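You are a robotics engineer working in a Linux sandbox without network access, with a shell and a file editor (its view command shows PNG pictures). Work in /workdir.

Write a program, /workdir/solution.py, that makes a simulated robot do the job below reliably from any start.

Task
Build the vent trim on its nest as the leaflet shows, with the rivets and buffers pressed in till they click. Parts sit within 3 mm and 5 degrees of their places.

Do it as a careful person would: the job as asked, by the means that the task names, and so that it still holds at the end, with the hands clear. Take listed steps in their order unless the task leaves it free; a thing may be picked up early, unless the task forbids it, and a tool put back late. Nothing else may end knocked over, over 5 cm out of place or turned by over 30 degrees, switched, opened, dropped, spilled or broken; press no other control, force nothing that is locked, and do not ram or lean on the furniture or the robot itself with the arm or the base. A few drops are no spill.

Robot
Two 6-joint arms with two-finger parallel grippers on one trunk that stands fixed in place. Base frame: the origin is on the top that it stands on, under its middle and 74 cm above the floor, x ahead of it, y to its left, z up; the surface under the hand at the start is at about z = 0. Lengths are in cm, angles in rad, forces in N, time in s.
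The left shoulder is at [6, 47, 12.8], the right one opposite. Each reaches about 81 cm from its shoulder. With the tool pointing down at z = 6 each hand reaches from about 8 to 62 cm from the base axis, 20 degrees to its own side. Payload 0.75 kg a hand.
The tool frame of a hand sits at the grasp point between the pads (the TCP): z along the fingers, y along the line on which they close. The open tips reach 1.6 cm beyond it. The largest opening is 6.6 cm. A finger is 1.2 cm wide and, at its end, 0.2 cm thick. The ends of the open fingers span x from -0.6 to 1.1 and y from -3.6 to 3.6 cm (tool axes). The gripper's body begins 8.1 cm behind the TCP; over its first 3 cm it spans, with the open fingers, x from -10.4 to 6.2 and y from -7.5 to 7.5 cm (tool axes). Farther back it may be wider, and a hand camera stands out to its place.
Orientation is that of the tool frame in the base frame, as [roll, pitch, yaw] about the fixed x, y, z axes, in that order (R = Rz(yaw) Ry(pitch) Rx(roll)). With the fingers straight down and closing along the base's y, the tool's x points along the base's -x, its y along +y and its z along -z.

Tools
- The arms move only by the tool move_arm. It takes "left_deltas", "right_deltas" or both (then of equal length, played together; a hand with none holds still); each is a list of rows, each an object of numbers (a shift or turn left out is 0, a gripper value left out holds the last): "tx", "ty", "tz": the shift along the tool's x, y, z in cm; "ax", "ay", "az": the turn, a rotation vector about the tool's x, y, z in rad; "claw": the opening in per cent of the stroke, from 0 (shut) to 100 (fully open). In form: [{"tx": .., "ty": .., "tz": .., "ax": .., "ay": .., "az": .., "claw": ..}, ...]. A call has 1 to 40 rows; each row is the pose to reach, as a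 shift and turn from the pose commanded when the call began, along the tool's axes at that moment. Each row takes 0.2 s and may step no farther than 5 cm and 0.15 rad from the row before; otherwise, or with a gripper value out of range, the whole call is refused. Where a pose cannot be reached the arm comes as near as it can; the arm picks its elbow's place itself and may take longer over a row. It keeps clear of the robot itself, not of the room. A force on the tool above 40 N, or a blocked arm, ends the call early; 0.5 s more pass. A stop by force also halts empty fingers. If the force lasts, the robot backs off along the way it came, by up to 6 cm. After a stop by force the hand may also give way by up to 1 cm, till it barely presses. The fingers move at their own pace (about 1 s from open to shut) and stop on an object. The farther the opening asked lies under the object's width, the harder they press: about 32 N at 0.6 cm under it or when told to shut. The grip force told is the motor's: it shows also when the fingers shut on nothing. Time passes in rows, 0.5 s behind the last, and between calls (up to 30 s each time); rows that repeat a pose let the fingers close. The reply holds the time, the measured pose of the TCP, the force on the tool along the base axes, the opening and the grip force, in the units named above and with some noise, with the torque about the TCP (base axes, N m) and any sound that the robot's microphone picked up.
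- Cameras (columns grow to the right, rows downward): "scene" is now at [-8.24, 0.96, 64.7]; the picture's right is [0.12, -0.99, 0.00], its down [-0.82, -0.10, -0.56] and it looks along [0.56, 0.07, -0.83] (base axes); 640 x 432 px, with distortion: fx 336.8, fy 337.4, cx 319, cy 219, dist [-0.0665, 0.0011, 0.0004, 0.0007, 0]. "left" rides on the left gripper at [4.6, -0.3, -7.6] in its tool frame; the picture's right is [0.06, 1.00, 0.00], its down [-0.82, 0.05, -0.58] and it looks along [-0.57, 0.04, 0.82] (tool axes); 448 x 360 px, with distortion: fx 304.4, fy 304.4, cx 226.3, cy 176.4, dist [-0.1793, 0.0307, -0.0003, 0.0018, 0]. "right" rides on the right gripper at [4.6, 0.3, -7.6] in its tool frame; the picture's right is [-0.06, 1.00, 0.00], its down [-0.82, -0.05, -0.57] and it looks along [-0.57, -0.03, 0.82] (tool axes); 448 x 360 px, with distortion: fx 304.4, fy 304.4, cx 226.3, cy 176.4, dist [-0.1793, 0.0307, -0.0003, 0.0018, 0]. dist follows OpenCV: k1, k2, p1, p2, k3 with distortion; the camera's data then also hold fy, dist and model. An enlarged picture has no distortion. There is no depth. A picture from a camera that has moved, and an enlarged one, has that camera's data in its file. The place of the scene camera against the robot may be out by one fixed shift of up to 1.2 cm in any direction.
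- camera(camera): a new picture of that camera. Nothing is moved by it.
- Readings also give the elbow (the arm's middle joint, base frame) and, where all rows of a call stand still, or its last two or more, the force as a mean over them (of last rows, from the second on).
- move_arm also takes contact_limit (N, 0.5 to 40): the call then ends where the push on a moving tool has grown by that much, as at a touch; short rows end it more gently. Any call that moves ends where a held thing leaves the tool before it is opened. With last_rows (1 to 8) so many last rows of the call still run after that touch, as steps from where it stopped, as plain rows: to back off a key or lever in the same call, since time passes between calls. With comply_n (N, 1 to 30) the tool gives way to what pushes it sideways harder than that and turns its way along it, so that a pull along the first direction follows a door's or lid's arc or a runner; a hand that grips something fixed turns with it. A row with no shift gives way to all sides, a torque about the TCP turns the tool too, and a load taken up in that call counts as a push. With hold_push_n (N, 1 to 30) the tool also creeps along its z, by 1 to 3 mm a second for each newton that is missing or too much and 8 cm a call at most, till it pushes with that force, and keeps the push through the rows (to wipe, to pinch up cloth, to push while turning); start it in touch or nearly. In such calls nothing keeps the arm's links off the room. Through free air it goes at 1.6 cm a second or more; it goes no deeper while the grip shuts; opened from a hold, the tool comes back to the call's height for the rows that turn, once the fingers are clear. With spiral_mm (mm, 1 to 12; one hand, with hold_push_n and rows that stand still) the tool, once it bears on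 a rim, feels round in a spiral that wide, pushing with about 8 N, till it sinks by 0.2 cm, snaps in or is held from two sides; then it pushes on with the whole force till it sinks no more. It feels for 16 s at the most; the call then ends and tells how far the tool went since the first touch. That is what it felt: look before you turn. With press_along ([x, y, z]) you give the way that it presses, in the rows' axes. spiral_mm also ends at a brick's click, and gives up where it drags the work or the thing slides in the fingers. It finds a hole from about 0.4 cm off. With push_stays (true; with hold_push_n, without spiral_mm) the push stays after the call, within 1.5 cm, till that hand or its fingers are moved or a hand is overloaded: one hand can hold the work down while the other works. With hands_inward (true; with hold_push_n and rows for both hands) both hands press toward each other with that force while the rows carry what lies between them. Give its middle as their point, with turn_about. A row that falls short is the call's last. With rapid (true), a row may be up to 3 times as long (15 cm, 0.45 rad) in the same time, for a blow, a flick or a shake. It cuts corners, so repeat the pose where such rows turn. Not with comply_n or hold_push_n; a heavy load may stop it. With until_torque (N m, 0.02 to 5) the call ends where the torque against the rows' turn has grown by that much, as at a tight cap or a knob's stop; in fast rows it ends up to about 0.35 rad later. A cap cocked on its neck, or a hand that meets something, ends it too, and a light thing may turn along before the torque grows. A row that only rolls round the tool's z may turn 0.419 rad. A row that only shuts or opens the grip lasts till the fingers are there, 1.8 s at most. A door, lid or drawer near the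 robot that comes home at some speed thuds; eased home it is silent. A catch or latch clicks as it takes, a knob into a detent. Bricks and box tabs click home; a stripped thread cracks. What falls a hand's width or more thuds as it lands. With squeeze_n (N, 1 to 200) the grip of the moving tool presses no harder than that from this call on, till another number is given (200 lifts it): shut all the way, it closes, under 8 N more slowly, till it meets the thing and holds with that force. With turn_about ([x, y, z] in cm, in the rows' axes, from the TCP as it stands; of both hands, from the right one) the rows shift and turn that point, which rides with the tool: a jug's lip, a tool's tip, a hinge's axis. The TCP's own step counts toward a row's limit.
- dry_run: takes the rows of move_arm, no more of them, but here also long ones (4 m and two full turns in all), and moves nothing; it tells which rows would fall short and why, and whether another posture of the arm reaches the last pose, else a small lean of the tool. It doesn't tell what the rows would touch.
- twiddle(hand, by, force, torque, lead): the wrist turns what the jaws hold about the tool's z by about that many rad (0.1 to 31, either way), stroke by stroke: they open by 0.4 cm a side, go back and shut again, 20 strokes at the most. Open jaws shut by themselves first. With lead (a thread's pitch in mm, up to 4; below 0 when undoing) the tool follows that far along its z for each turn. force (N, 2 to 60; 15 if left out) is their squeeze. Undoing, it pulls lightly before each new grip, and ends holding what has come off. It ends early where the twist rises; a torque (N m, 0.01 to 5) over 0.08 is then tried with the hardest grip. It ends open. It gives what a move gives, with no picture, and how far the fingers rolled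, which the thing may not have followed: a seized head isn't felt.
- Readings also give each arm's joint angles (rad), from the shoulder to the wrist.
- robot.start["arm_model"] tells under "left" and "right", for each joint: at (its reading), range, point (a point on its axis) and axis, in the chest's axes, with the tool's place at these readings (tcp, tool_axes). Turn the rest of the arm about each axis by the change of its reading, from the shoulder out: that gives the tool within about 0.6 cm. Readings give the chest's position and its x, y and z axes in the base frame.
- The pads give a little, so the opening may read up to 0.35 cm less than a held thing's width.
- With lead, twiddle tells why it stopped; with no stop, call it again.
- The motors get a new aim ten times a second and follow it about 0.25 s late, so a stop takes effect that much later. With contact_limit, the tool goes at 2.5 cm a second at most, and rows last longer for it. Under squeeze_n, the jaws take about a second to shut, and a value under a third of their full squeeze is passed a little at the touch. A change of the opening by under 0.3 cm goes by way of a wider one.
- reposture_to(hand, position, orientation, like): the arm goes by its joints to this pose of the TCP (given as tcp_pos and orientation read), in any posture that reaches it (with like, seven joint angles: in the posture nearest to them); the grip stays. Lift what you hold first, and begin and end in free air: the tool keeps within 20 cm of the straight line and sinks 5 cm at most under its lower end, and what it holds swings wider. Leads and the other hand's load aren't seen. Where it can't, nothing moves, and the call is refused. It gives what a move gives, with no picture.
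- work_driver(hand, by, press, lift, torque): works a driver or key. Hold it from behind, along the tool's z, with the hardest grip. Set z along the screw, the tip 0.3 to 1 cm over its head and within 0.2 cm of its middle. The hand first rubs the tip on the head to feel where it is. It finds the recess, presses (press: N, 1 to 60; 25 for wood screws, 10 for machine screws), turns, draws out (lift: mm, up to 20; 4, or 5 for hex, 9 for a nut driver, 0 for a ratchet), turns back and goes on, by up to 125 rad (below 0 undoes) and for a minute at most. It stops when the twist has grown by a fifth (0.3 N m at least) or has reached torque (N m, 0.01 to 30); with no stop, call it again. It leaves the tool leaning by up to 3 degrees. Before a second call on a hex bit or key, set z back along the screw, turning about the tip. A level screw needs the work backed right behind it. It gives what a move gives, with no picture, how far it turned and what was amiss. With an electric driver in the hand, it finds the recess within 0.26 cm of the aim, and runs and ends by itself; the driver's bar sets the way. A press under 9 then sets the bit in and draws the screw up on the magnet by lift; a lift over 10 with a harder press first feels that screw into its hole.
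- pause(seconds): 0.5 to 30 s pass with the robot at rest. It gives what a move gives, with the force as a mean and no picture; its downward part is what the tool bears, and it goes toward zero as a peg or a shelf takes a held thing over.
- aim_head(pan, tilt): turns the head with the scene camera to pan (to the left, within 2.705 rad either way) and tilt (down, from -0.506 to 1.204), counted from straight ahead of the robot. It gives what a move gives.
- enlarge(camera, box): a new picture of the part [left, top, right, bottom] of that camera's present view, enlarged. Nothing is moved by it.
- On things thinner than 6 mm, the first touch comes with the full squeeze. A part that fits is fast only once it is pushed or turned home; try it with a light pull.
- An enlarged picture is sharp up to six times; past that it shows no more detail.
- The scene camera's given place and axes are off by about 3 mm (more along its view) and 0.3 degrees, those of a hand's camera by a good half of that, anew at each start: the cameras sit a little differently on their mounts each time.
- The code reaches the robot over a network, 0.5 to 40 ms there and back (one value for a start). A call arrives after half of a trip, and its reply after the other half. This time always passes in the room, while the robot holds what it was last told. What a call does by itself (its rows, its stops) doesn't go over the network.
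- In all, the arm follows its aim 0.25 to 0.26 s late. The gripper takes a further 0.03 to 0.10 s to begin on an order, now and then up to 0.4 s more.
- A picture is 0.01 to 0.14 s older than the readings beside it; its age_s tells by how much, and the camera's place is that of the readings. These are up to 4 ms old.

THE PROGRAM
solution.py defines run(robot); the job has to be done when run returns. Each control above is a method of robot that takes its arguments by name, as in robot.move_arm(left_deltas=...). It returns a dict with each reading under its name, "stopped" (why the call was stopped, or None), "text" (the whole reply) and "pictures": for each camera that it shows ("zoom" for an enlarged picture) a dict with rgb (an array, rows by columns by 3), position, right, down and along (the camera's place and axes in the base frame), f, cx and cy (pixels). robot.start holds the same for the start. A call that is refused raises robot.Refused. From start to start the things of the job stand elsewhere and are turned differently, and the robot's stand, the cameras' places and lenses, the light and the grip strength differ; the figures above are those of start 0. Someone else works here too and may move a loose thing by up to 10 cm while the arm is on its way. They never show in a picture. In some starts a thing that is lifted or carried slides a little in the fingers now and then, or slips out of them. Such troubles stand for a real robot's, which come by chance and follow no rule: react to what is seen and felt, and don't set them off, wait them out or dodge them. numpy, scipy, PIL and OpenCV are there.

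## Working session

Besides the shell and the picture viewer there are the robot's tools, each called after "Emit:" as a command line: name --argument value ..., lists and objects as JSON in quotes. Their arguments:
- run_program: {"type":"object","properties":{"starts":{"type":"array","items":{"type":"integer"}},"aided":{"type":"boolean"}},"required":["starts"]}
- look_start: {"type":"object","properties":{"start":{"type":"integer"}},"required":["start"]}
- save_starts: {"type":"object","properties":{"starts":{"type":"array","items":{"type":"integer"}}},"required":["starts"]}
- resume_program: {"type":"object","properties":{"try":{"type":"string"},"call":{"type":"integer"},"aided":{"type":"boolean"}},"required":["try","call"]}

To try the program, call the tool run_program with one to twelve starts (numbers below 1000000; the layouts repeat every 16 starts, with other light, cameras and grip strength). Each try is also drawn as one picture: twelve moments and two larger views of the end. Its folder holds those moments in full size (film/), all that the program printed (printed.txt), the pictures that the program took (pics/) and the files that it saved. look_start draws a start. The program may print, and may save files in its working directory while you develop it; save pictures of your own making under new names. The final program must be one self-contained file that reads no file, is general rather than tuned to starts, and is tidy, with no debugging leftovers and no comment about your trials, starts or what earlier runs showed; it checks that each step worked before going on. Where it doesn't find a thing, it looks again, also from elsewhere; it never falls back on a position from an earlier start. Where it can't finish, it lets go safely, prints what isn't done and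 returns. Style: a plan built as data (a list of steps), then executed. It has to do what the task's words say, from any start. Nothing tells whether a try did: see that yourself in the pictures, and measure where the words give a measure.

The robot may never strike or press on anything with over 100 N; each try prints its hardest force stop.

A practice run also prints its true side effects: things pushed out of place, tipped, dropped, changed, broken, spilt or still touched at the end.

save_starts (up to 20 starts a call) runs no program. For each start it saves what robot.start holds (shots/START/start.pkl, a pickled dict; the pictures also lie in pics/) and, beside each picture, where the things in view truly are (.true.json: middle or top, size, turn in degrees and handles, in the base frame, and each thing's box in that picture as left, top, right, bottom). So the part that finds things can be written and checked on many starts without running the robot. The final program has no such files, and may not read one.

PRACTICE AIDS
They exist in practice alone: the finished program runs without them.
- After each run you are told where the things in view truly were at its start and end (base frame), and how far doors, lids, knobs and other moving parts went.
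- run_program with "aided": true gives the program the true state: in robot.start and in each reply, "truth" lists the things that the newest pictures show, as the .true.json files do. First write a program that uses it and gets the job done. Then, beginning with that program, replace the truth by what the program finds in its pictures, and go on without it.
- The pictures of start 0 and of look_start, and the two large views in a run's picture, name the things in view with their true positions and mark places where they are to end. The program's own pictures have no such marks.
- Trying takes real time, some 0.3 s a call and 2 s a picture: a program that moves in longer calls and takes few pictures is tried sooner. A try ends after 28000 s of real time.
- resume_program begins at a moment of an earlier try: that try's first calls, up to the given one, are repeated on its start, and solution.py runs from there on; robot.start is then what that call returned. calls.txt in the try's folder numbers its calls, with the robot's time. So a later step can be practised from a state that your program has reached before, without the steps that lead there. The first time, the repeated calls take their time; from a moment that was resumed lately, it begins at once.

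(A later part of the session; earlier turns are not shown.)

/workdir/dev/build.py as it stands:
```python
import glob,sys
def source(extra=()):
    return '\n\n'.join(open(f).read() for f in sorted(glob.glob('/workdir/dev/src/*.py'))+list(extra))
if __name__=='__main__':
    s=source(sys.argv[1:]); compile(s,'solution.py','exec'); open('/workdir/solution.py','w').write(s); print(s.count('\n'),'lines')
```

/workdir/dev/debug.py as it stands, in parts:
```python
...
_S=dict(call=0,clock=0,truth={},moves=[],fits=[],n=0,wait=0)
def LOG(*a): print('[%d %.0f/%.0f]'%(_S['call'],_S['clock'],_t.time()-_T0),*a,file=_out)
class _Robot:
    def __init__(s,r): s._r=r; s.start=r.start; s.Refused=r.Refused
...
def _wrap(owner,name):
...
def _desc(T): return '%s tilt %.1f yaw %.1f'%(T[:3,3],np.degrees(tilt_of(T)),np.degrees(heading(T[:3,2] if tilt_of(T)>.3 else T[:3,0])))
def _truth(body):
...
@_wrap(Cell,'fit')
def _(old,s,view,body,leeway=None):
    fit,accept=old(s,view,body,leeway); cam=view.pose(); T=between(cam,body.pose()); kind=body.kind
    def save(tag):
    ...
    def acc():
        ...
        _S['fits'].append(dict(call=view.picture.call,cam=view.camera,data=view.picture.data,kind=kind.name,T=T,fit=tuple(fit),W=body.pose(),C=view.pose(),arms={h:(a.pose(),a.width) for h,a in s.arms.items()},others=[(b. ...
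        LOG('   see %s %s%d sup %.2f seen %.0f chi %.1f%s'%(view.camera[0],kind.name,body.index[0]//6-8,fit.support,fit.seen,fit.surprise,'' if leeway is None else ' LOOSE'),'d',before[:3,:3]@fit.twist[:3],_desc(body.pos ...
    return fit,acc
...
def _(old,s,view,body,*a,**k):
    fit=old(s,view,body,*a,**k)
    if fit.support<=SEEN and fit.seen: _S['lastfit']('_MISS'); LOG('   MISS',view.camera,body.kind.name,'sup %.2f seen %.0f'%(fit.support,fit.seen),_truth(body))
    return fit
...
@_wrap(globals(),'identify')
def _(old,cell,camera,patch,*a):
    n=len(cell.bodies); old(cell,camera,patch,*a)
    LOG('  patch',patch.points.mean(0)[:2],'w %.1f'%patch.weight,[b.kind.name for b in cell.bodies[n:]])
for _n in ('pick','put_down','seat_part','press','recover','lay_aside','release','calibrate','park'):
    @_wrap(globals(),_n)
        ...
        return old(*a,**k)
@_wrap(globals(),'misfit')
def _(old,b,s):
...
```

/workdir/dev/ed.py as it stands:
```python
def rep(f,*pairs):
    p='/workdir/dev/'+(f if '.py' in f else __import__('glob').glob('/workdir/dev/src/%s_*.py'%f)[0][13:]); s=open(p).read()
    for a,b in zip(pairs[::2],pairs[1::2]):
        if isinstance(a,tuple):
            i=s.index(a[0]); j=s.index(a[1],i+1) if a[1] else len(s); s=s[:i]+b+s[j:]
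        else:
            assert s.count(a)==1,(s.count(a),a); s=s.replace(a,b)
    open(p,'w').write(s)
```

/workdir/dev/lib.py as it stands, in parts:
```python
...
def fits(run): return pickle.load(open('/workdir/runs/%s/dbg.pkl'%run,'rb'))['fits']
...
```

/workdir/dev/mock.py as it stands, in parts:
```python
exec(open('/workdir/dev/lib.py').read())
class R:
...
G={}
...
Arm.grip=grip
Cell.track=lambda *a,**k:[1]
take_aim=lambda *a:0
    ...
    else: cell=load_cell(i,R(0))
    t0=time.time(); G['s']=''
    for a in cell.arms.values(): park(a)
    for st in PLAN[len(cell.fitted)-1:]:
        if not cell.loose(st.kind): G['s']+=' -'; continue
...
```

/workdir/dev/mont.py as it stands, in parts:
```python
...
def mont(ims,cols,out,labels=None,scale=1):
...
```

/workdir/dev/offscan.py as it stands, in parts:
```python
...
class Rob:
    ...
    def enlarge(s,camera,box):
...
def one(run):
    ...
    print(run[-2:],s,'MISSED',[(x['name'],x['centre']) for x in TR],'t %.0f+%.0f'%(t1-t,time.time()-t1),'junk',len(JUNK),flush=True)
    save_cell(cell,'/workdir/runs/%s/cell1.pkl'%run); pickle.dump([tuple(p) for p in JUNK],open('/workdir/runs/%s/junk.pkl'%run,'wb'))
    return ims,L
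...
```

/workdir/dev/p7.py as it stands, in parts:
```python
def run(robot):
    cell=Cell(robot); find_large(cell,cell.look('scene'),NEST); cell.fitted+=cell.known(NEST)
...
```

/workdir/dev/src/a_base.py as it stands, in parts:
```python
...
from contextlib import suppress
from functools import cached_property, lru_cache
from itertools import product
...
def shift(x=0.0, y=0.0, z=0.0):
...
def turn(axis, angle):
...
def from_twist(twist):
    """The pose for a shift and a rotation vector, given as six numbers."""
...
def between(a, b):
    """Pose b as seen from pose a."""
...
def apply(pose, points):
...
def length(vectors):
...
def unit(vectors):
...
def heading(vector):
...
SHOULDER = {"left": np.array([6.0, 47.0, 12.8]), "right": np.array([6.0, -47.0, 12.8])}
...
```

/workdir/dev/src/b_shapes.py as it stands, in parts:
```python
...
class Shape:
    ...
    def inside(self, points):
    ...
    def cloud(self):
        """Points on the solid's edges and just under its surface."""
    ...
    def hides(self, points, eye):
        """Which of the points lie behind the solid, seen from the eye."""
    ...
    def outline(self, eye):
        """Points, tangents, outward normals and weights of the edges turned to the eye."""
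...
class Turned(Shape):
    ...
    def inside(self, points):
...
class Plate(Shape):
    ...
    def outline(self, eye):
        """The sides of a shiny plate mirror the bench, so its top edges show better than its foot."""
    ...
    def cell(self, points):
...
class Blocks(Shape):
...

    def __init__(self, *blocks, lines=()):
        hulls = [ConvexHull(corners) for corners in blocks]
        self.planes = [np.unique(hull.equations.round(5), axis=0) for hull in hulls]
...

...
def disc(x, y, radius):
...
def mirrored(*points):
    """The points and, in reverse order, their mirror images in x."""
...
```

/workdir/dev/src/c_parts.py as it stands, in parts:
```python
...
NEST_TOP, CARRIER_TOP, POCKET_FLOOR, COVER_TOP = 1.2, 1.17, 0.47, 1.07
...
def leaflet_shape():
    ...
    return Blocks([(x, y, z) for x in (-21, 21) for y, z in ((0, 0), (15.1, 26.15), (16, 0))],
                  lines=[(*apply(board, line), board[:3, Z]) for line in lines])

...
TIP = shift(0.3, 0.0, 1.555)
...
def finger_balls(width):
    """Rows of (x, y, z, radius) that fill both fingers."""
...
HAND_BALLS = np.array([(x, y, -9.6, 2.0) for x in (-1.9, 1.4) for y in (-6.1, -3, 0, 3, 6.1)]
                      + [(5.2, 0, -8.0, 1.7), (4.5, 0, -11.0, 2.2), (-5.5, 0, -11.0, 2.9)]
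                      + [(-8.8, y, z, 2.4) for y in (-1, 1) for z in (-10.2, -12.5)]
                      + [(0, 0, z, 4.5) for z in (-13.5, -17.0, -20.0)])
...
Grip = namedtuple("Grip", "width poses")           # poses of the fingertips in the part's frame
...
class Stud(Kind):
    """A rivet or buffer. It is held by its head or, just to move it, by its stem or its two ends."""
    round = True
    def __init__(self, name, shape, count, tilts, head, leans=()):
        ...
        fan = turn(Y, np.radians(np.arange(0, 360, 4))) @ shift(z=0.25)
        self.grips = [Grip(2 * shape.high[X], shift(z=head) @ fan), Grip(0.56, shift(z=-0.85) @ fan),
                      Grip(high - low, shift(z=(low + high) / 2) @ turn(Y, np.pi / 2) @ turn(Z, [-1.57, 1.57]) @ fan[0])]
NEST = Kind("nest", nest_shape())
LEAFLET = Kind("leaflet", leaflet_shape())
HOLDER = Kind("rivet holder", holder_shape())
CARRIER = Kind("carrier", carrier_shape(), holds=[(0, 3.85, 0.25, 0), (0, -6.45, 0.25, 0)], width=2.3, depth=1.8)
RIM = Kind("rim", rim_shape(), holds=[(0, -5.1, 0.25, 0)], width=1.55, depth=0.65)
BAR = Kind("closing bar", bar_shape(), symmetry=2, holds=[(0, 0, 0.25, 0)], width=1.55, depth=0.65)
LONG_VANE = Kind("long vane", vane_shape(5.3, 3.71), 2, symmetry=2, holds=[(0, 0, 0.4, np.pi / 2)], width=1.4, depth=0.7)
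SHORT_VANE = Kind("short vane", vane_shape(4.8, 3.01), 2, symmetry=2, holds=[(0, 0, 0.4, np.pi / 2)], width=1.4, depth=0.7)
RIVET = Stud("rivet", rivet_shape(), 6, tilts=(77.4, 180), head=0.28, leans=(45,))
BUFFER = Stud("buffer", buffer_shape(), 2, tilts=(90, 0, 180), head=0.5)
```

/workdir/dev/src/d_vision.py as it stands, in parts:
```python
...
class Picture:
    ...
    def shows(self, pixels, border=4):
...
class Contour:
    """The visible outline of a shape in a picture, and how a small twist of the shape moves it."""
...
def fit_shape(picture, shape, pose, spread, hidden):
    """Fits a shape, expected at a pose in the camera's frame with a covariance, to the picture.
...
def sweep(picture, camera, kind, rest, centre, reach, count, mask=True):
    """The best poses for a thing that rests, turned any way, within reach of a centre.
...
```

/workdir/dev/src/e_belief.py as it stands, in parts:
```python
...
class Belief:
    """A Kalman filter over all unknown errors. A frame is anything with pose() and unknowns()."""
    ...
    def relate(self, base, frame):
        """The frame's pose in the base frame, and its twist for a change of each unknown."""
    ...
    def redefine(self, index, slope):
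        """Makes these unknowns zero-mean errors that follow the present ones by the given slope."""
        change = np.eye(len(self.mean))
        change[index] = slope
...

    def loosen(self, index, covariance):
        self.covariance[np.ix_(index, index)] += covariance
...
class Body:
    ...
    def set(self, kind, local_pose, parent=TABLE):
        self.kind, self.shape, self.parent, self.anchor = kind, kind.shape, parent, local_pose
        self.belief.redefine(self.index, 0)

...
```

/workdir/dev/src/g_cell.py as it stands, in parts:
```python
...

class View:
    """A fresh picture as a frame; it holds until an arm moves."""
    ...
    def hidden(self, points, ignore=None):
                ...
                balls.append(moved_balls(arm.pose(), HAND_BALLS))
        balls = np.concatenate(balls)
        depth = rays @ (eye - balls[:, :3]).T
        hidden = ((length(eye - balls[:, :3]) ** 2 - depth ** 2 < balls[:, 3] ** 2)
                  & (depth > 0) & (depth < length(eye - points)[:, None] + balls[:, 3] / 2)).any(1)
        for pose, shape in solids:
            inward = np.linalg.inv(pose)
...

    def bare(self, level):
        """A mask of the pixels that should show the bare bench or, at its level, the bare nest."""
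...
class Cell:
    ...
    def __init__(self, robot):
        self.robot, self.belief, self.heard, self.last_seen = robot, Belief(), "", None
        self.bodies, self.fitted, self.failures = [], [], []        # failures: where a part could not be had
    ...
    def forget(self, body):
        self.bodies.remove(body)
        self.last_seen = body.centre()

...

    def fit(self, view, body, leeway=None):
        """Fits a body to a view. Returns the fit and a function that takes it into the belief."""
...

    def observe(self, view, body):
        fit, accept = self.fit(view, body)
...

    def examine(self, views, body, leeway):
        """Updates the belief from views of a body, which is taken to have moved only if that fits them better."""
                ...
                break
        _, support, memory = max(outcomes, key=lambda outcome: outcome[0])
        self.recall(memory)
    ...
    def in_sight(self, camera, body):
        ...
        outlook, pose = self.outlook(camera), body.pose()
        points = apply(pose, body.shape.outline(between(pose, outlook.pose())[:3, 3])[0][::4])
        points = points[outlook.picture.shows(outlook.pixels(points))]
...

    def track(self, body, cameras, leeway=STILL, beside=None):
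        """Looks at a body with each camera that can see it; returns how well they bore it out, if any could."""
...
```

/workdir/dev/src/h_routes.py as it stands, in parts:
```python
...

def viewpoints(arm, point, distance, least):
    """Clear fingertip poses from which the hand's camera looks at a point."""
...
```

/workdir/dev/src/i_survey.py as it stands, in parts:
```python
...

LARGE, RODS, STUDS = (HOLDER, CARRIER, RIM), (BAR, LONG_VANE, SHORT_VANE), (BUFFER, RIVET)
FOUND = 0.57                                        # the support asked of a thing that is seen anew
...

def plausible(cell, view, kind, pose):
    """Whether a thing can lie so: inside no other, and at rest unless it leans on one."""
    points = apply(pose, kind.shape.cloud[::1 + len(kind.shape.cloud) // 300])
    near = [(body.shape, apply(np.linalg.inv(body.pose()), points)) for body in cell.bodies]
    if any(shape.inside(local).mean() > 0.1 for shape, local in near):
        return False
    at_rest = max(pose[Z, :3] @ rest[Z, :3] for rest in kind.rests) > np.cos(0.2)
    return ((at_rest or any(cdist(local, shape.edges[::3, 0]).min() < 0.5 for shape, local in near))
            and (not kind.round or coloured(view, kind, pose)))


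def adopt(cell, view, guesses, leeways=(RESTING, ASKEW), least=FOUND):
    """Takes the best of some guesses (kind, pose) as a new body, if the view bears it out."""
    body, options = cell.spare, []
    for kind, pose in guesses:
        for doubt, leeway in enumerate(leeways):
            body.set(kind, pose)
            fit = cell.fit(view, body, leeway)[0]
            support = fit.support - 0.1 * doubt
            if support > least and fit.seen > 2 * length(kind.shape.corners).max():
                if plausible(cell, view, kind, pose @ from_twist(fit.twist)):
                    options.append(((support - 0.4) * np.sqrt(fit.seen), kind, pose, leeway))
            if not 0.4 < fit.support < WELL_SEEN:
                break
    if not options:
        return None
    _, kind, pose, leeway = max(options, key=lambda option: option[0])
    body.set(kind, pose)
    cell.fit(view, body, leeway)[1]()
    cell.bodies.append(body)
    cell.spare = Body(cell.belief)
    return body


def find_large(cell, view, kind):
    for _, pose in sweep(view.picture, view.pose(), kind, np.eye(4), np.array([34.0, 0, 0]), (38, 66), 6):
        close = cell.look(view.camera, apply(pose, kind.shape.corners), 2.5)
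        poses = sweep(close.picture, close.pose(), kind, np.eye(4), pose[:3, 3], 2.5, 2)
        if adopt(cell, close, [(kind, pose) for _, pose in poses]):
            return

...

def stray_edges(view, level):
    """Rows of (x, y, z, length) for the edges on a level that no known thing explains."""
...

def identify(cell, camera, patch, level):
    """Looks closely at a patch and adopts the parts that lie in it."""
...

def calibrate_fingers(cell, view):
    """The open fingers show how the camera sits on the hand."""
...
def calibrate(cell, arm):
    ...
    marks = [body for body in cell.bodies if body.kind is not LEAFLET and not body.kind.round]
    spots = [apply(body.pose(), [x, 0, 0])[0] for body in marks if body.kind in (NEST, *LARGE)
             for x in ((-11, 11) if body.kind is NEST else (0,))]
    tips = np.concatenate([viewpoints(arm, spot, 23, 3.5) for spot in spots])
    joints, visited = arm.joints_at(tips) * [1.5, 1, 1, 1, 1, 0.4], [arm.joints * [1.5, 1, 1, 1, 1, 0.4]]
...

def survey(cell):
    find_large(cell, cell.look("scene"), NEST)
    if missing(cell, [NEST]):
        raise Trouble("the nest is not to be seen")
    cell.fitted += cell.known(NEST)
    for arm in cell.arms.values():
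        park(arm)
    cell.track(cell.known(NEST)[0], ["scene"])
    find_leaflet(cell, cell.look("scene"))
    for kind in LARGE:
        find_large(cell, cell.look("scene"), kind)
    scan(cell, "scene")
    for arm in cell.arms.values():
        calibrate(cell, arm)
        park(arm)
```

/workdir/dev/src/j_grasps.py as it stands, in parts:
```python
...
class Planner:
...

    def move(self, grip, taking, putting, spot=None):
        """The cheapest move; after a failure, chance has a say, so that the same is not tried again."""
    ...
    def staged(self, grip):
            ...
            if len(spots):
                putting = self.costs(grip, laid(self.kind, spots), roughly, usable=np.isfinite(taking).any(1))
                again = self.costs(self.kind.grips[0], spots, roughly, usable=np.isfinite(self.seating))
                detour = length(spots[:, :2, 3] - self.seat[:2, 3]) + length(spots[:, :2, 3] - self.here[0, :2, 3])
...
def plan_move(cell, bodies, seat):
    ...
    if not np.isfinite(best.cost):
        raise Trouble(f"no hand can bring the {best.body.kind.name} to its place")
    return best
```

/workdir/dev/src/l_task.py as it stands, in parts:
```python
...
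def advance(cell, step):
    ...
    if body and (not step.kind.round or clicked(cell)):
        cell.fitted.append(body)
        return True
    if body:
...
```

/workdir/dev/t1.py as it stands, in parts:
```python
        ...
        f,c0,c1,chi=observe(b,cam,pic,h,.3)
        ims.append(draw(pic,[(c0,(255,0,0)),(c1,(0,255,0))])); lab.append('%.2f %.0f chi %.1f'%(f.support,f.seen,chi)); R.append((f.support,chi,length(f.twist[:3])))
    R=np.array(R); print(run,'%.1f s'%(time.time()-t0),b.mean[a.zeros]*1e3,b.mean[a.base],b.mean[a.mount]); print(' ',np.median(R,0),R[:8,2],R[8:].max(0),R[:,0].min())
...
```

View /tmp/a.png

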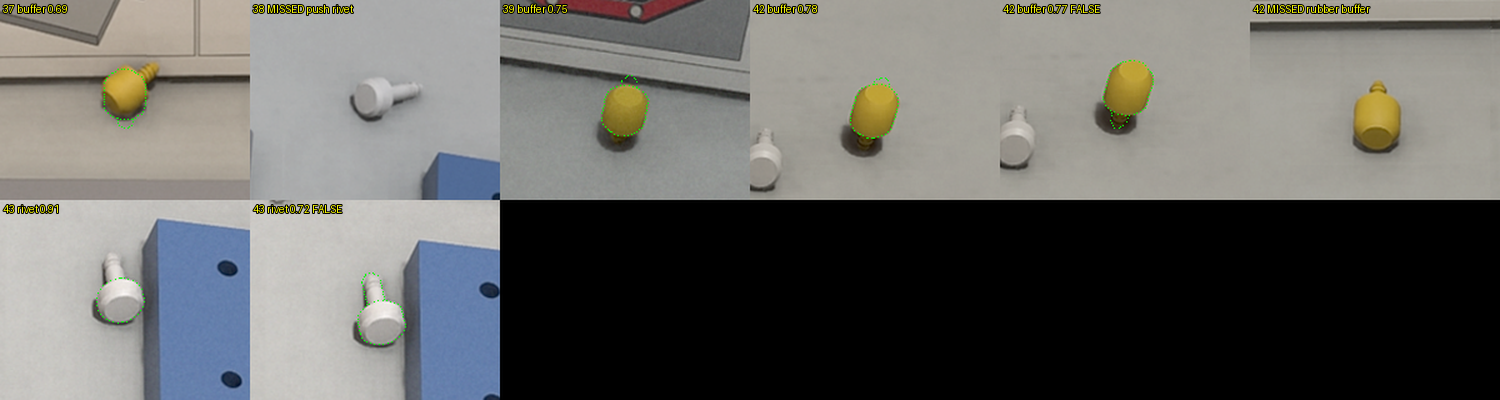

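```bash
cd /workdir/dev; export OMP_NUM_THREADS=1 OPENBLAS_NUM_THREADS=1; cat > /tmp/e.py <<'E'
import sys; sys.path.insert(0,'/workdir/dev')
from ed import rep
rep('a','from functools import cached_property, lru_cache','from functools import cached_property, lru_cache, partial')
rep('b','''    def __init__(self, *blocks, lines=()):
''','''    def __init__(self, *blocks, lines=(), softness=1.0):
        self.softness = softness
''')
rep('c','board[:3, Z]) for line in lines])','board[:3, Z]) for line in lines], softness=1.8)')
rep('e',('        change = np.eye(len(self.mean))','    def loosen'),'''        self.mean[index] = 0
        self.covariance[index] = slope @ self.covariance
        self.covariance[:, index] = self.covariance @ slope.T

''','self.belief.redefine(self.index, 0)','self.belief.fade(self.index, 0.0, np.zeros(6))')
rep('g','''class View:''','''Verdict = namedtuple("Verdict", "support seen surprise")


def behind(balls, points, eye):
    """Which points lie behind any of the balls, seen from the eye."""
    depth = unit(eye - points) @ (eye - balls[:, :3]).T
    return ((length(eye - balls[:, :3]) ** 2 - depth ** 2 < balls[:, 3] ** 2)
            & (depth > 0) & (depth < length(eye - points)[:, None] + balls[:, 3] / 2)).any(1)


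class View:''',
('        balls = np.concatenate(balls)\n','        for pose, shape in solids'),'        hidden = behind(np.concatenate(balls), points, eye)\n',
'''    def bare(''','''    def visible(self, points, ignore=None):
        points = points[self.picture.shows(self.pixels(points))]
        return points[~self.hidden(points, ignore)]

    def bare(''',
'self.heard, self.last_seen = robot, Belief(), "", None','self.heard, self.last_seen = robot, Belief(), "", {}',
'self.last_seen = body.centre()','self.last_seen[body.kind] = body.pose()',
('    def examine(','        _, support, memory'),'''    def judge(self, views, body, leeway):
        """Takes in views of a body that has moved by about the leeway, and sums up their fits."""
        body.loosen(leeway)
        _, _, support, seen, surprise = zip(*[self.observe(view, body) for view in views])
        return Verdict(np.average(support, weights=np.sqrt(seen) + 1e-9), sum(seen), max(surprise))

    def examine(self, views, body, leeway):
        """Takes in views of a body, which is held to have moved only if that fits them better."""
        before, outcomes = self.remember(), []
        for scale, handicap in ((0, 0.0), (1, 0.04), (3, 0.1)):
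            self.recall(before)
            support, _, surprise = self.judge(views, body, scale * np.array(leeway))
            outcomes.append((support - handicap - 0.01 * max(surprise - 10, 0), support, self.remember()))
            if outcomes[-1][0] > WELL_SEEN - handicap or not np.any(leeway):
                break
''',
('        points = apply(pose, body.shape.outline','    def track'),'''        outline = body.shape.outline(between(pose, outlook.pose())[:3, 3])[0]
        return outlook.visible(apply(pose, outline[::4]), body)

''')
rep('h',('def viewpoints',None),'''def viewpoints(arm, point, distance):
    """Clear fingertip poses from which the hand's camera looks at a point."""
    turns = tip_pose([(0, 0, 0, yaw, sideways, lean) for yaw in np.arange(12) * np.pi / 6
                      for sideways in (-0.35, 0, 0.35) for lean in (-0.3, 0.1, 0.5)])
    aim = between(TIP, arm.camera_seat) @ [0, -0.2 * distance, distance, 1]
    tips = shift(*(point - (turns @ aim)[:, :3]).T) @ turns
    tips = tips[strain(arm, tips) < 0.6]
    gap = arm.cell.clearance(arm, [arm.cell.other(arm)])
    return tips[gaps_at(arm, gap, tips, STROKE) > 3.3] if len(tips) else tips


def face(cell, point, distance):
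    """Has a hand's camera look at a point, across the scene camera's view and without blocking that."""
    scene, options = cell.outlook("scene").pose()[:3, 3], []
    for arm in cell.arms.values():
        for tip in viewpoints(arm, point, distance):
            tool, joints = tip @ np.linalg.inv(TIP), arm.joints_at(tip)
            eye, spot = (tool @ arm.camera_seat)[:3, 3], point + 1.5 * np.r_[np.eye(3), -np.eye(3)[:2]]
            balls = np.r_[arm.link_balls(joints), moved_balls(tool, np.r_[HAND_BALLS, finger_balls(STROKE)])]
            inwards = [(body.shape, np.linalg.inv(body.pose())) for body in cell.bodies if body.kind in FIXTURES]
            blocked = sum(shape.hides(apply(inward, spot), apply(inward, eye)[0]) for shape, inward in inwards)
            cost = (4 * blocked.mean() + 2 * behind(balls, spot, scene).mean() + 0.1 * length(joints - arm.joints)
                    + (unit(eye - point) @ unit(scene - point)) ** 2)
            options.append((cost, arm, tip))
    if not options:
        raise Trouble("no hand can look there")
    _, arm, tip = min(options, key=lambda option: option[0])
    park(cell.other(arm))
    travel(arm, tip, STROKE)
    return arm
''')
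rep('c','''head=0.5)
''','''head=0.5)
FIXTURES, FRAMES = (NEST, LEAFLET, HOLDER), (CARRIER, RIM)
RODS, STUDS = (BAR, LONG_VANE, SHORT_VANE), (BUFFER, RIVET)
''')
rep('i',('LARGE, RODS','FOUND'),'',
('def plausible','def stray_edges'),'''def plausible(cell, view, kind, pose):
    """Whether a thing can lie so: inside no other, and either at rest on the bench or touching another."""
    points = apply(pose, kind.shape.cloud[::1 + len(kind.shape.cloud) // 300])
    near = [(body.shape, apply(np.linalg.inv(body.pose()), points)) for body in cell.bodies]
    near = [(shape, local) for shape, local in near if ((local > shape.low - 1) & (local < shape.high + 1)).all(1).any()]
    if any(shape.inside(local).mean() > 0.15 for shape, local in near):
        return False
    at_rest = any(length(pose[Z] - rest[Z]) < 0.3 for rest in kind.rests)
    return ((at_rest or any(cdist(local[::3], shape.cloud).min() < 0.4 for shape, local in near))
            and (not kind.round or coloured(view, kind, pose)))


def adopt(cell, views, guesses, least=FOUND):
    """Takes the best of some guesses (kind, pose) as a new body, if the views bear it out."""
    body, before, options = cell.spare, cell.remember(), []
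    for kind, pose in guesses:
        for leeway, handicap in ((RESTING, 0.0), (ASKEW, 0.06)):
            body.set(kind, pose)
            support, seen, _ = cell.judge(views, body, leeway)
            if support - handicap > least and seen > 2 * length(kind.shape.corners).max():
                if kind is LEAFLET or plausible(cell, views[0], kind, body.pose()):
                    options.append(((support - handicap - 0.4) * np.sqrt(seen), kind, pose, leeway))
            cell.recall(before)
            if not 0.4 < support < WELL_SEEN or kind is LEAFLET:
                break
    if not options:
        return None
    _, kind, pose, leeway = max(options, key=lambda option: option[0])
    body.set(kind, pose)
    cell.judge(views, body, leeway)
    cell.bodies.append(body)
    cell.spare = Body(cell.belief)
    return body


def find_large(cell, kind, level=0.0):
    """Searches the whole bench for a large thing, and looks closely at the likeliest places."""
    view = cell.look("scene")
    for _, pose in sweep(view.picture, view.pose(), kind, np.eye(4), np.array([34.0, 0, level]), (38, 66), 6):
        close = cell.look("scene", apply(pose, kind.shape.corners), 2.5)
        if adopt(cell, [close], guesses_in(close, [kind], pose[:3, 3], 2.5)):
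            return


def find_leaflet(cell):
    """The leaflet stands somewhere behind the nest and faces it."""
    view, nest = cell.look("scene"), cell.known(NEST)[0].pose()
    poses = []
    for x, y, yaw in product((-5, 0, 5), (14, 18, 22), (-0.1, 0.1)):
        cell.spare.set(LEAFLET, nest @ shift(x, y) @ turn(Z, yaw))
        cell.spare.loosen([2.0, 1.5, 0.01, 0.01, 0.01, 2.5])
        poses.append(cell.spare.pose() @ from_twist(cell.fit(view, cell.spare)[0].twist))
    adopt(cell, [view], [(LEAFLET, pose) for pose in poses], SEEN)


''',
('def identify','def calibrate_fingers'),'''def identify(cell, camera, kinds, patch, level):
    """Looks closely at a patch and adopts the parts that lie in it."""
    view = cell.look(camera, patch.points, 2.0)
    pixels = view.pixels(patch.points).clip(0, view.picture.size - 1).astype(int)
    for _ in range(6):
        bare = view.bare(level)
        left = patch.points[bare[pixels[:, 1], pixels[:, 0]], :2]
        if len(left) * patch.weight < LEAST_PATCH * len(patch.points) / 2:
            return
        centre, extent = np.r_[(left.min(0) + left.max(0)) / 2, level], np.ptp(left, axis=0)
        fitting = [kind for kind in kinds if length(kind.shape.high - kind.shape.low) < 2 * length(extent) + 1]
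        guesses = guesses_in(view, fitting, centre, extent / 2 + 0.8, bare)
        if not adopt(cell, [view], guesses, SEEN if kinds is STUDS else FOUND):
            return


def inspect(cell, kind, pose, reach=2.0, levels=(0.0,)):
    """Looks from two sides for parts of a kind near a pose, and tells anew how they lie."""
    radius = length(kind.shape.corners).max()
    point = np.r_[pose[:2, 3], min(pose[Z, 3], max(levels) + 1)]
    arm = face(cell, point, 12 + 1.3 * (reach + radius))
    for body in cell.loose(kind):
        if length(body.centre() - point) < reach + 1:
            cell.bodies.remove(body)
    ring = np.c_[disc(*point[:2], reach + radius - 1), np.full(32, point[Z])]
    views = [cell.look(camera, ring) for camera in (arm.side, "scene") if len(cell.outlook(camera).visible(ring))]
    guesses = [guess for view, level in product(views, levels)
               for guess in guesses_in(view, [kind], np.r_[point[:2], level], reach)]
    while adopt(cell, views, [(kind, pose), *guesses]) and kind.count > 1:
        pose = cell.bodies[-1].pose()
        guesses = [guess for guess in guesses if length(guess[1][:2, 3] - pose[:2, 3]) > 1.3]


def scan(cell, camera, kinds, level=0.0):
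    """Searches all that a camera sees for missing parts. One view can mislead about a stud, so it gets a second."""
    tiles, old = 3 if camera == "scene" else 2, list(cell.bodies)
    views = [cell.enlarge(camera, (np.array(tile) + 0.5) / tiles * cell.lenses[camera].size, 1.04 / tiles)
             for tile in product(range(tiles), repeat=2)]
    for patch in clusters(np.concatenate([stray_edges(view, level) for view in views]))[:30]:
        if missing(cell, kinds):
            identify(cell, camera, kinds, patch, level)
    for body in sorted(cell.bodies, key=lambda body: heading(body.centre() - SHOULDER["right"])):
        if body.kind.round and body in cell.bodies and body not in old:
            with suppress(Trouble):
                inspect(cell, body.kind, body.pose(), levels=[level])
            if all(length(other.centre() - body.centre()) > 3 for other in cell.known(body.kind)):
                cell.failures += [body.centre()] * 2


def overview(cell, kind):
    """Searches with the scene camera, once the arms are out of its way and what is gone is forgotten."""
    for arm in cell.arms.values():
        park(arm)
    for body in [body for kind in (HOLDER, *FRAMES, *RODS, *STUDS) for body in cell.loose(kind)]:
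        if (cell.track(body, ["scene"], RESTING) or 1) < 0.4:
            cell.bodies.remove(body)
    for level in (0.0, NEST_TOP):
        if missing(cell, [kind]):
            for large in missing(cell, (HOLDER, *FRAMES)):
                find_large(cell, large, level)
            for kinds in (RODS, STUDS):
                if missing(cell, kinds):
                    scan(cell, "scene", kinds, level)


def comb(cell, kind, point):
    """Searches around a point with a hand's camera."""
    if kind in FRAMES:
        return inspect(cell, kind, shift(*point), 9.0)
    scan(cell, face(cell, point, 28).side, STUDS if kind.round else RODS)


def seek(cell, kind):
    """The loose parts of a kind. If none is known that can be trusted, ever wider searches are made."""
    nest, levels = cell.known(NEST)[0].pose(), np.cumsum([0, NEST_TOP, CARRIER_TOP, COVER_TOP])
    leads = [body.pose() for body in cell.loose(kind)] + [cell.last_seen.pop(kind) for _ in {kind} & set(cell.last_seen)]
    origin = (leads + [nest])[0][:3, 3]
    bench = sorted(product(range(10, 71, 15), range(-60, 61, 20), [0.5]), key=lambda point: length(point - origin))
    work = sorted(nest @ shift(*mirrored((10, 4), (10, -4), (3.5, 4), (3.5, -4)).T, 2.5),
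                  key=lambda pose: length(pose[:3, 3] - origin))
    searches = [*[partial(inspect, cell, kind, pose, 3.0, levels if length(between(nest, pose)[:2, 3]) < 19 else [0.0])
                  for pose in leads],
                partial(overview, cell, kind),
                *[partial(comb, cell, kind, np.array(point)) for point in bench[:4]],
                *[partial(inspect, cell, kind, pose, 4.5, levels[1:]) for pose in work],
                *[partial(comb, cell, kind, np.array(point)) for point in bench[4:]]]
    for search in searches:
        if trusted(cell, cell.loose(kind)):
            break
        with suppress(Trouble):
            search()
    if not cell.loose(kind):
        raise Trouble(f"no {kind.name} is to be found")
    return cell.loose(kind)


''',
'if body.kind in (NEST, *LARGE)','if body.kind in FIXTURES + FRAMES','viewpoints(arm, spot, 23, 3.5)','viewpoints(arm, spot, 23)',
('def survey',None),'''def survey(cell):
    find_large(cell, NEST)
    if missing(cell, [NEST]):
        raise Trouble("the nest is not to be seen")
    cell.fitted += cell.known(NEST)
    for arm in cell.arms.values():
        park(arm)
    cell.track(cell.known(NEST)[0], ["scene"])
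    find_leaflet(cell)
    for kind in (HOLDER, *FRAMES):
        find_large(cell, kind)
    scan(cell, "scene", RODS)
    for arm in cell.arms.values():
        calibrate(cell, arm)
        park(arm)
    scan(cell, "scene", STUDS)
''')
rep('g',('    def fit(self','    def observe'),'''    def fit(self, view, body):
        """Fits a body to a view. Returns the fit and a function that takes it into the belief."""
        pose, slope = self.belief.relate(view, body)
        spread, camera = self.belief.spread(slope) + JITTER, view.pose()
        fit = fit_shape(view.picture, body.shape, pose, spread, lambda points: view.hidden(apply(camera, points), body))

        def accept():
            self.belief.update(slope, spread, fit)
            body.fold()

        return fit, accept

''')
rep('l','''        cell.fitted.append(body)
''','''        body.hand_to(base)
        cell.fitted.append(body)
''')
rep('debug.py','''def _(old,s,view,body,leeway=None):
    fit,accept=old(s,view,body,leeway); cam''','''def _(old,s,view,body):
    if body is s.spare: return old(s,view,body)
    fit,accept=old(s,view,body); cam''',
"chi %.1f%s'%","chi %.1f'%",",'' if leeway is None else ' LOOSE')",")",
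"if fit.support<=SEEN and fit.seen:","if fit.support<=SEEN and fit.seen and body is not s.spare:",
'def _(old,cell,camera,patch,*a):\n    n=len(cell.bodies); old(cell,camera,patch,*a)','def _(old,cell,camera,kinds,patch,*a):\n    n=len(cell.bodies); old(cell,camera,kinds,patch,*a)',
"'calibrate','park')","'calibrate','park','inspect','overview','comb','scan')",
"@_wrap(globals(),'misfit')",'''@_wrap(Cell,'judge')
def _(old,*a): _S['verdict']=old(*a); return _S['verdict']
@_wrap(globals(),'adopt')
def _(old,cell,views,*a):
    b=old(cell,views,*a)
    if b:
        LOG('  ADOPT',b.kind.name,[v.camera[0] for v in views],'%.2f'%_S['verdict'].support,_desc(b.pose()),_truth(b))
        for v in views:
            im=(255*(v.picture.rgb/255)**.6).astype('u1'); u=np.rint(Contour(v.picture,b.shape,between(v.pose(),b.pose())).pixels).astype(int); im[u[:,1],u[:,0]]=(0,255,0)
            cv2.imwrite('ov/%04d_%s_%s_new.jpg'%(v.picture.call,v.camera,b.kind.name.split()[-1]),im[...,::-1],[1,92])
    return b
@_wrap(globals(),'misfit')''')
rep('mock.py',"Cell.track=lambda *a,**k:[1]","Cell.track=lambda *a,**k:1\nArm.synchronise=lambda s:0")
E
python3 /tmp/e.py; python3 build.py snap.py debug.py; (python3 mock.py ../runs/*start3[2-9]/cell1.pkl > /tmp/m1 2>&1 & python3 mock.py ../runs/*start4[0-7]/cell1.pkl > /tmp/m2 2>&1; wait); cat /tmp/m1 /tmp/m2 | sed 's#../runs/..._start##;s#/cell1.pkl##;s/no hand can bring the//g;s/to its place//g'
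```

```text
2120 lines
32  caL-5/0.7 loR10/0.7 loR5/0.6 shL6/0.7 shR5/0.6 riL0/0.9 clL10/0.9 riR17/0.9 riR17/0.8 riL17/0.9 riR25/1.0 riR17/0.9 ri[ rivet  @[ 27. -31.]] buR-28/0.8 buR-32/1.1 rows 1821 20s
33  caL-5/0.7 loR5/0.7 loR5/0.6 shL-5/0.5 shR5/0.7 riL-5/0.8 clL10/0.9 riR17/0.8 riR17/0.8 riR17/0.9 riL21/0.9 riR17/0.9 ri[ rivet  @[ 42. -22.]] buR-28/0.8 buR-28/1.0 rows 1821 15s
34  caL-5/0.7 loR20/1.1 loR5/0.7 shL30/1.4 shR5/0.6 riL-5/0.8 clL-4/0.8 riR17/0.8 riR13/0.9 riR17/1.0 riR25/1.4 riR9/2.9R17/0.8 ri[ rivet  @[ 36. -37.]] buR-28/0.8 buR-2/2.6L26/1.0 rows 1871 17s
35  caL10/0.9 loR10/0.7 loR30/1.3 shR25/1.2 shR5/0.5 riL-5/0.8 clL10/0.9 riR17/0.9 riR17/0.8 riR25/0.9 riR25/1.1 riR17/0.9 ri[ rivet  @[ 38. -22.]] buR-28/0.8 buL-28/0.9 rows 1787 17s
36  caL10/0.8 loR10/0.7 loR5/0.7 shR25/1.3 shR0/0.9 riL-5/0.8 clR10/1.0 riR13/0.9 riR17/0.9 riR13/1.0 riR25/1.2 riL-15/2.5L21/0.9 ri[ rivet  @[ 18. -37.]] buR-28/0.8 buR-32/1.0 rows 1942 21s
37  caL5/0.8 loR10/0.7 loR0/1.2 shL5/0.5 shR5/0.6 riL5/0.9 clL-10/0.9 riR21/0.9 riR13/0.8 riR17/0.9 riR21/1.4 riR17/1.2 riR17/1.3 buR-28/0.8 buL-28/0.8 rows 1990 13s
38  caL10/0.9 loR10/0.7 loR5/0.7 shL-10/0.8 shR5/0.7 riL-5/0.8 clL10/0.9 riR17/0.9 riR17/0.9 riR13/1.0 riR29/2.1 ri[ rivet  @[48. -3.]] - buR-28/0.7 buL-28/0.8 rows 1632 19s
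39  caL-0/0.7 loR5/2.0L-0/0.5 loR35/1.6 shL0/0.5 shL-5/0.6 riL-5/0.7 clL-10/1.0 riR13/0.8 riR13/0.9 riR25/1.1 riR21/2.4 riR-11/2.5R17/0.9 ri[ rivet  @[ 45. -39.]] buR-28/1.0 bu[ buffer  @[54. -2.]] rows 1818 51s
40  caL30/1.4 loR5/0.5 loR5/0.6 shR-0/0.6 shR10/0.7 riL-15/1.1 clR5/0.8 riR21/0.9 riR21/0.8 riR17/0.9 riR21/1.0 riR17/1.0 riR-7/2.4R21/0.8 buR-28/0.7 buR30/1.2 rows 1981 16s
41  caL-5/0.9 loR5/0.5 loR4/0.7 shR10/0.7 shR5/0.5 riL-5/0.9 clR5/0.8 riR17/0.9 riR17/0.9 riR17/0.9 riR13/1.3 riR-3/2.3R17/0.8 riR-11/2.3R21/0.9 buR-28/0.7 buR-28/1.1 rows 1891 20s
42  caL-5/0.8 loR10/0.7 loR0/0.6 shR25/1.2 shR5/0.6 riL-5/0.8 clL10/0.9 riR17/0.9 riR17/0.9 riR25/1.0 riR21/1.5 riR17/1.1 riR-23/3.4L17/0.9 buR-28/0.9 buR38/1.8 rows 1959 10s
43  caL-5/0.7 loR10/0.7 loR5/0.6 shL5/0.6 shR5/0.5 riL-5/0.8 clL10/0.9 riR17/0.9 riR13/0.9 riR25/1.0 riR25/1.2 riR17/1.2 riR13/1.8 buR-28/0.8 buR-32/1.0 rows 1996 9s
44  caL-5/0.7 loR10/0.7 loR5/0.6 shR25/1.2 shR10/0.7 riL-5/0.8 clR10/0.9 riR5/0.7 riR17/0.8 riR17/0.9 riL25/1.1 riR-3/2.5R21/0.8 riR-35/3.6R21/0.9 buR-28/0.8 buR-28/1.1 rows 1986 30s
45  caL-15/1.0 loR5/0.5 loR5/0.5 shR5/0.6 shR-0/0.5 riL-20/1.2 clR-5/0.8 riR21/0.8 riR21/0.8 riR21/0.9 riR21/1.0 riR17/1.1 ri[ rivet  @[47. -6.]] buR-28/0.7 buR-28/0.8 rows 1659 25s
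46  caL10/0.9 loR0/0.5 loR5/0.5 shR5/0.6 shR5/0.6 riL-5/0.9 clR-6/0.7 riR21/0.8 riR21/0.9 riR21/1.7 riR-11/2.5L17/0.9 riR40(w0.6)/4.6R17/0.8 ri[ rivet  @[ 15. -39.]] buR-28/0.7 buR-28/0.8 rows 1917 45s
47  caL15/0.9 loR0/0.5 loR-5/0.6 shR5/0.6 shR-5/0.6 riL15/1.1 clR4/0.8 riR5/0.6 riR21/0.8 riR17/0.8 riR21/0.9 riR17/0.9 riR21/0.9 buR-28/0.7 buR-28/0.8 rows 1817 12s
```

```bash
cd /workdir/dev; export OMP_NUM_THREADS=1 OPENBLAS_NUM_THREADS=1; cat > /tmp/s.py <<'E'
import sys; args=sys.argv[1:]; sys.argv=sys.argv[:1]
exec(open('/workdir/dev/mock.py').read())
for n,p in ((32,(27,-31)),(33,(42,-22)),(34,(36,-37)),(35,(38,-22)),(36,(18,-37)),(38,(48,-3)),(39,(45,-39)),(45,(47,-6)),(46,(15,-39))):
    cell=load_cell(glob.glob('/workdir/runs/*start%d/cell1.pkl'%n)[0],R(0)); b=min(cell.loose(RIVET),key=lambda b:length(b.centre()[:2]-p))
    for st in PLAN[:12]:
        o=[x for x in cell.loose(st.kind) if x is not b]
        if o: o[0].set(st.kind,st.seat,cell.known(st.base)[0]); cell.fitted.append(o[0])
    P=Planner(cell,b,cell.known(CARRIER)[0].pose()@PLAN[12].seat)
    print(n,'seating',P.seating.min(1),'taking',[P.costs(g,P.here).min((1,2)) for g in RIVET.grips],'rough',P.costs(RIVET.grips[0],P.here,True).min((1,2)),'staged',[min([m.cost for m in P.staged(g)]+[99]) for g in RIVET.grips])
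E
python3 /tmp/s.py | sed 's/array//g;s/np.float64//g'
```

```text
32 seating [0.303 0.33 ] taking [([  inf, 0.286]), ([  inf, 0.434]), ([inf, inf])] rough [  inf 0.153] staged [99, 99, 99]
33 seating [0.303 0.319] taking [([inf, inf]), ([inf, inf]), ([inf, inf])] rough [ inf 0.13] staged [99, 99, 99]
34 seating [0.295 0.344] taking [([  inf, 0.274]), ([  inf, 0.423]), ([inf, inf])] rough [ inf 0.14] staged [99, 99, 99]
35 seating [0.307 0.328] taking [([inf, inf]), ([inf, inf]), ([inf, inf])] rough [  inf 0.123] staged [99, 99, 99]
36 seating [0.306 0.327] taking [([ inf, 0.43]), ([  inf, 0.565]), ([inf, inf])] rough [  inf 0.279] staged [99, 99, 99]
38 seating [0.306 0.324] taking [([inf, inf]), ([1.738,   inf]), ([inf, inf])] rough [0.508   inf] staged [99, 99, 99]
39 seating [0.275 0.498] taking [([  inf, 0.254]), ([  inf, 0.404]), ([inf, inf])] rough [  inf 0.125] staged [99, 99, 99]
45 seating [0.333 0.306] taking [([inf, inf]), ([inf, inf]), ([inf, inf])] rough [0.715 0.345] staged [99, 99, 99]
46 seating [0.304 0.302] taking [([inf, inf]), ([inf, inf]), ([inf, inf])] rough [  inf 0.395] staged [99, 99, 99]
```

```bash
cd /workdir/dev; export OMP_NUM_THREADS=1 OPENBLAS_NUM_THREADS=1; cat > /tmp/s.py <<'E'
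import sys; args=sys.argv[1:]; sys.argv=sys.argv[:1]
exec(open('/workdir/dev/mock.py').read())
ims=[];L=[]
for n in range(32,48):
    cell=load_cell(glob.glob('/workdir/runs/*start%d/cell1.pkl'%n)[0],R(0))
    for b in cell.bodies:
        if not b.kind.round: continue
        c=b.centre(); O=np.concatenate([apply(o.pose(),o.shape.edges[:,0]) for o in cell.bodies if o is not b]+[np.c_[6+10.4*np.cos(np.arange(0,6.3,.004)),-47+10.4*np.sin(np.arange(0,6.3,.004)),np.zeros(1575)]])
        O=O[O[:,2]<3]; P=apply(b.pose(),b.shape.edges[:,0]); d=cKDTree(O[:,:2]).query(P[:,:2])[0].min()
        if d<1.3:
            im=np.full((240,240,3),255,np.uint8); im[::30]=230; im[:,::30]=230
            for Q,col in ((O,(0,0,200)),(P,(200,0,0))):
                u=(120-30*(Q-c)[:,:2]).astype(int); u=u[((u>=0)&(u<240)).all(1)]; im[u[:,0],u[:,1]]=col
            ims.append(im); L.append('%d %s %.0f,%.0f d%.1f'%(n,b.kind.name[0],*c[:2],d))
mont(ims,6,'/tmp/a.png',L,1)
E
python3 /tmp/s.py
```

```text
(no output)
```

View /tmp/a.png

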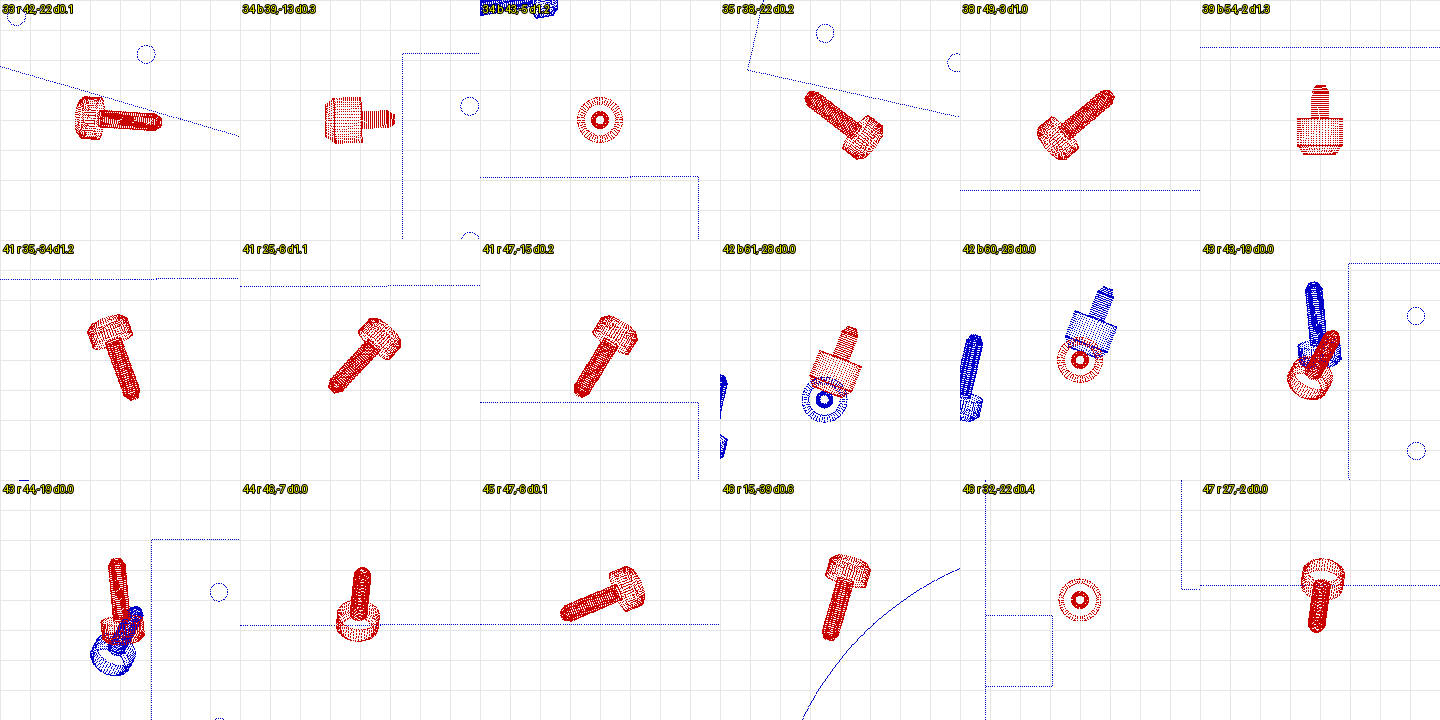

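```bash
cd /workdir/dev; export OMP_NUM_THREADS=1 OPENBLAS_NUM_THREADS=1; cat > /tmp/e.py <<'E'
import sys; sys.path.insert(0,'/workdir/dev')
from ed import rep
rep('c','It is held by its head or, just to move it, by its stem or its two ends.','It is held round its head or, just to move it, by its stem, its ends or its brim.',
('        self.grips = [Grip(2 * shape.high[X]','\n\nNEST = '),'''        endwise = turn(Y, np.pi / 2) @ turn(Z, [-np.pi / 2, np.pi / 2])
        self.grips = [Grip(2 * shape.high[X], shift(z=head) @ fan),
                      Grip(0.56, shift(z=-0.85) @ fan),
                      Grip(high - low, shift(x=0.25, z=(low + high) / 2) @ endwise),
                      Grip(high, shift(x=-0.28, z=high / 2) @ endwise)]
''')
rep('j','''    def move(self, grip''','''    def either_way(self, grip, poses, roughly, usable):
        """The costs for a part at these poses or, if it looks the same then, turned half round."""
        half_turn = self.kind.symmetries[len(self.kind.symmetries) // 2]
        return np.minimum(*[self.costs(grip, ways, roughly, usable=usable) for ways in (poses, poses @ half_turn)])

    def move(self, grip''',
'self.costs(grip, laid(self.kind, spots), roughly, usable=np.isfinite(taking).any(1))','self.either_way(grip, laid(self.kind, spots), roughly, np.isfinite(taking).any(1))',
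'self.costs(self.kind.grips[0], spots, roughly, usable=np.isfinite(self.seating))','self.either_way(self.kind.grips[0], spots, roughly, np.isfinite(self.seating))')
rep('mock.py',"    t0=time.time(); G['s']=''\n","    t0=time.time(); G['s']=''\n    if len(cell.loose(RIVET))>6: cell.bodies.remove(cell.loose(RIVET)[5])\n")
rep('l',('def run(robot)',None),'''def withdraw(cell):
    """Leaves both hands empty and clear of the work."""
    for _ in range(3):
        with suppress(Trouble):
            recover(cell)
            for arm in cell.arms.values():
                park(arm)
            return


def run(robot):
    cell, done = Cell(robot), 0
    try:
        survey(cell)
        while done < len(PLAN) and carry_out(cell, PLAN[done]):
            done += 1
        withdraw(cell)
    except Trouble as trouble:
        print(trouble)
    for step in PLAN[done:]:
        print("Not done:", step.what)
''')
E
python3 /tmp/e.py; python3 build.py snap.py debug.py; (python3 mock.py ../runs/*start3[23568]/cell1.pkl > /tmp/m1 2>&1 & python3 mock.py ../runs/*start{39,43,45,46}/cell1.pkl > /tmp/m2 2>&1; wait); cat /tmp/m1 /tmp/m2 | sed 's#../runs/..._start##;s#/cell1.pkl.* cl[^ ]*##;s/no hand can bring the//g;s/to its place//g'
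```

```text
2141 lines
32 riR17/0.9 riR17/0.8 riL17/0.9 riR25/1.0 riR17/0.9 riR11/2.4L17/0.9 buR-28/0.8 buR-32/1.1 rows 2049 19s
33 riR17/0.8 riR17/0.8 riR17/0.9 riL21/0.9 riR17/0.9 riR15(w0.7)/3.9R21/0.9 buR-28/0.8 buR-28/1.0 rows 2031 21s
35 riR17/0.9 riR17/0.8 riR25/0.9 riR25/1.1 riR17/0.9 riR15(w0.7)/3.5R21/0.9 buR-28/0.8 buL-28/0.9 rows 2003 20s
36 riR13/0.9 riR17/0.9 riR13/1.0 riR25/1.2 riR11/2.4R17/0.8 riL-15/2.4L17/0.8 buR-28/0.8 buR-32/1.0 rows 2141 26s
38 riR17/0.9 riR17/0.9 riR13/1.0 riR29/2.1 riR-15(w0.7)/3.6R17/0.8 - buR-28/0.8 buL-28/0.8 rows 1808 15s
39 riR13/0.8 riR13/0.9 riR25/1.1 riR21/2.4 riR7/2.4R17/0.9 riR11/2.6L17/0.8 buR-28/1.0 buR-34/3.9L26/1.0 rows 2291 76s
43 riR17/0.9 riR13/0.9 riR25/1.0 riR25/1.2 riR13/1.6 riR-0(w0.7)/3.6L21/0.9 buR-28/0.8 buR-32/1.0 rows 2049 15s
45 riR21/0.8 riR21/0.8 riR21/0.9 riR21/1.0 riR17/1.1 ri[ rivet  @[47. -6.]] buR-28/0.7 buR-28/0.8 rows 1659 13s
46 riR21/0.8 riR21/0.9 riR21/1.7 riR-11/2.5L17/0.9 riR-48(w0.6)/4.5R17/0.8 ri[ rivet  @[ 15. -39.]] buR-28/0.7 buR-28/0.8 rows 1941 39s
```

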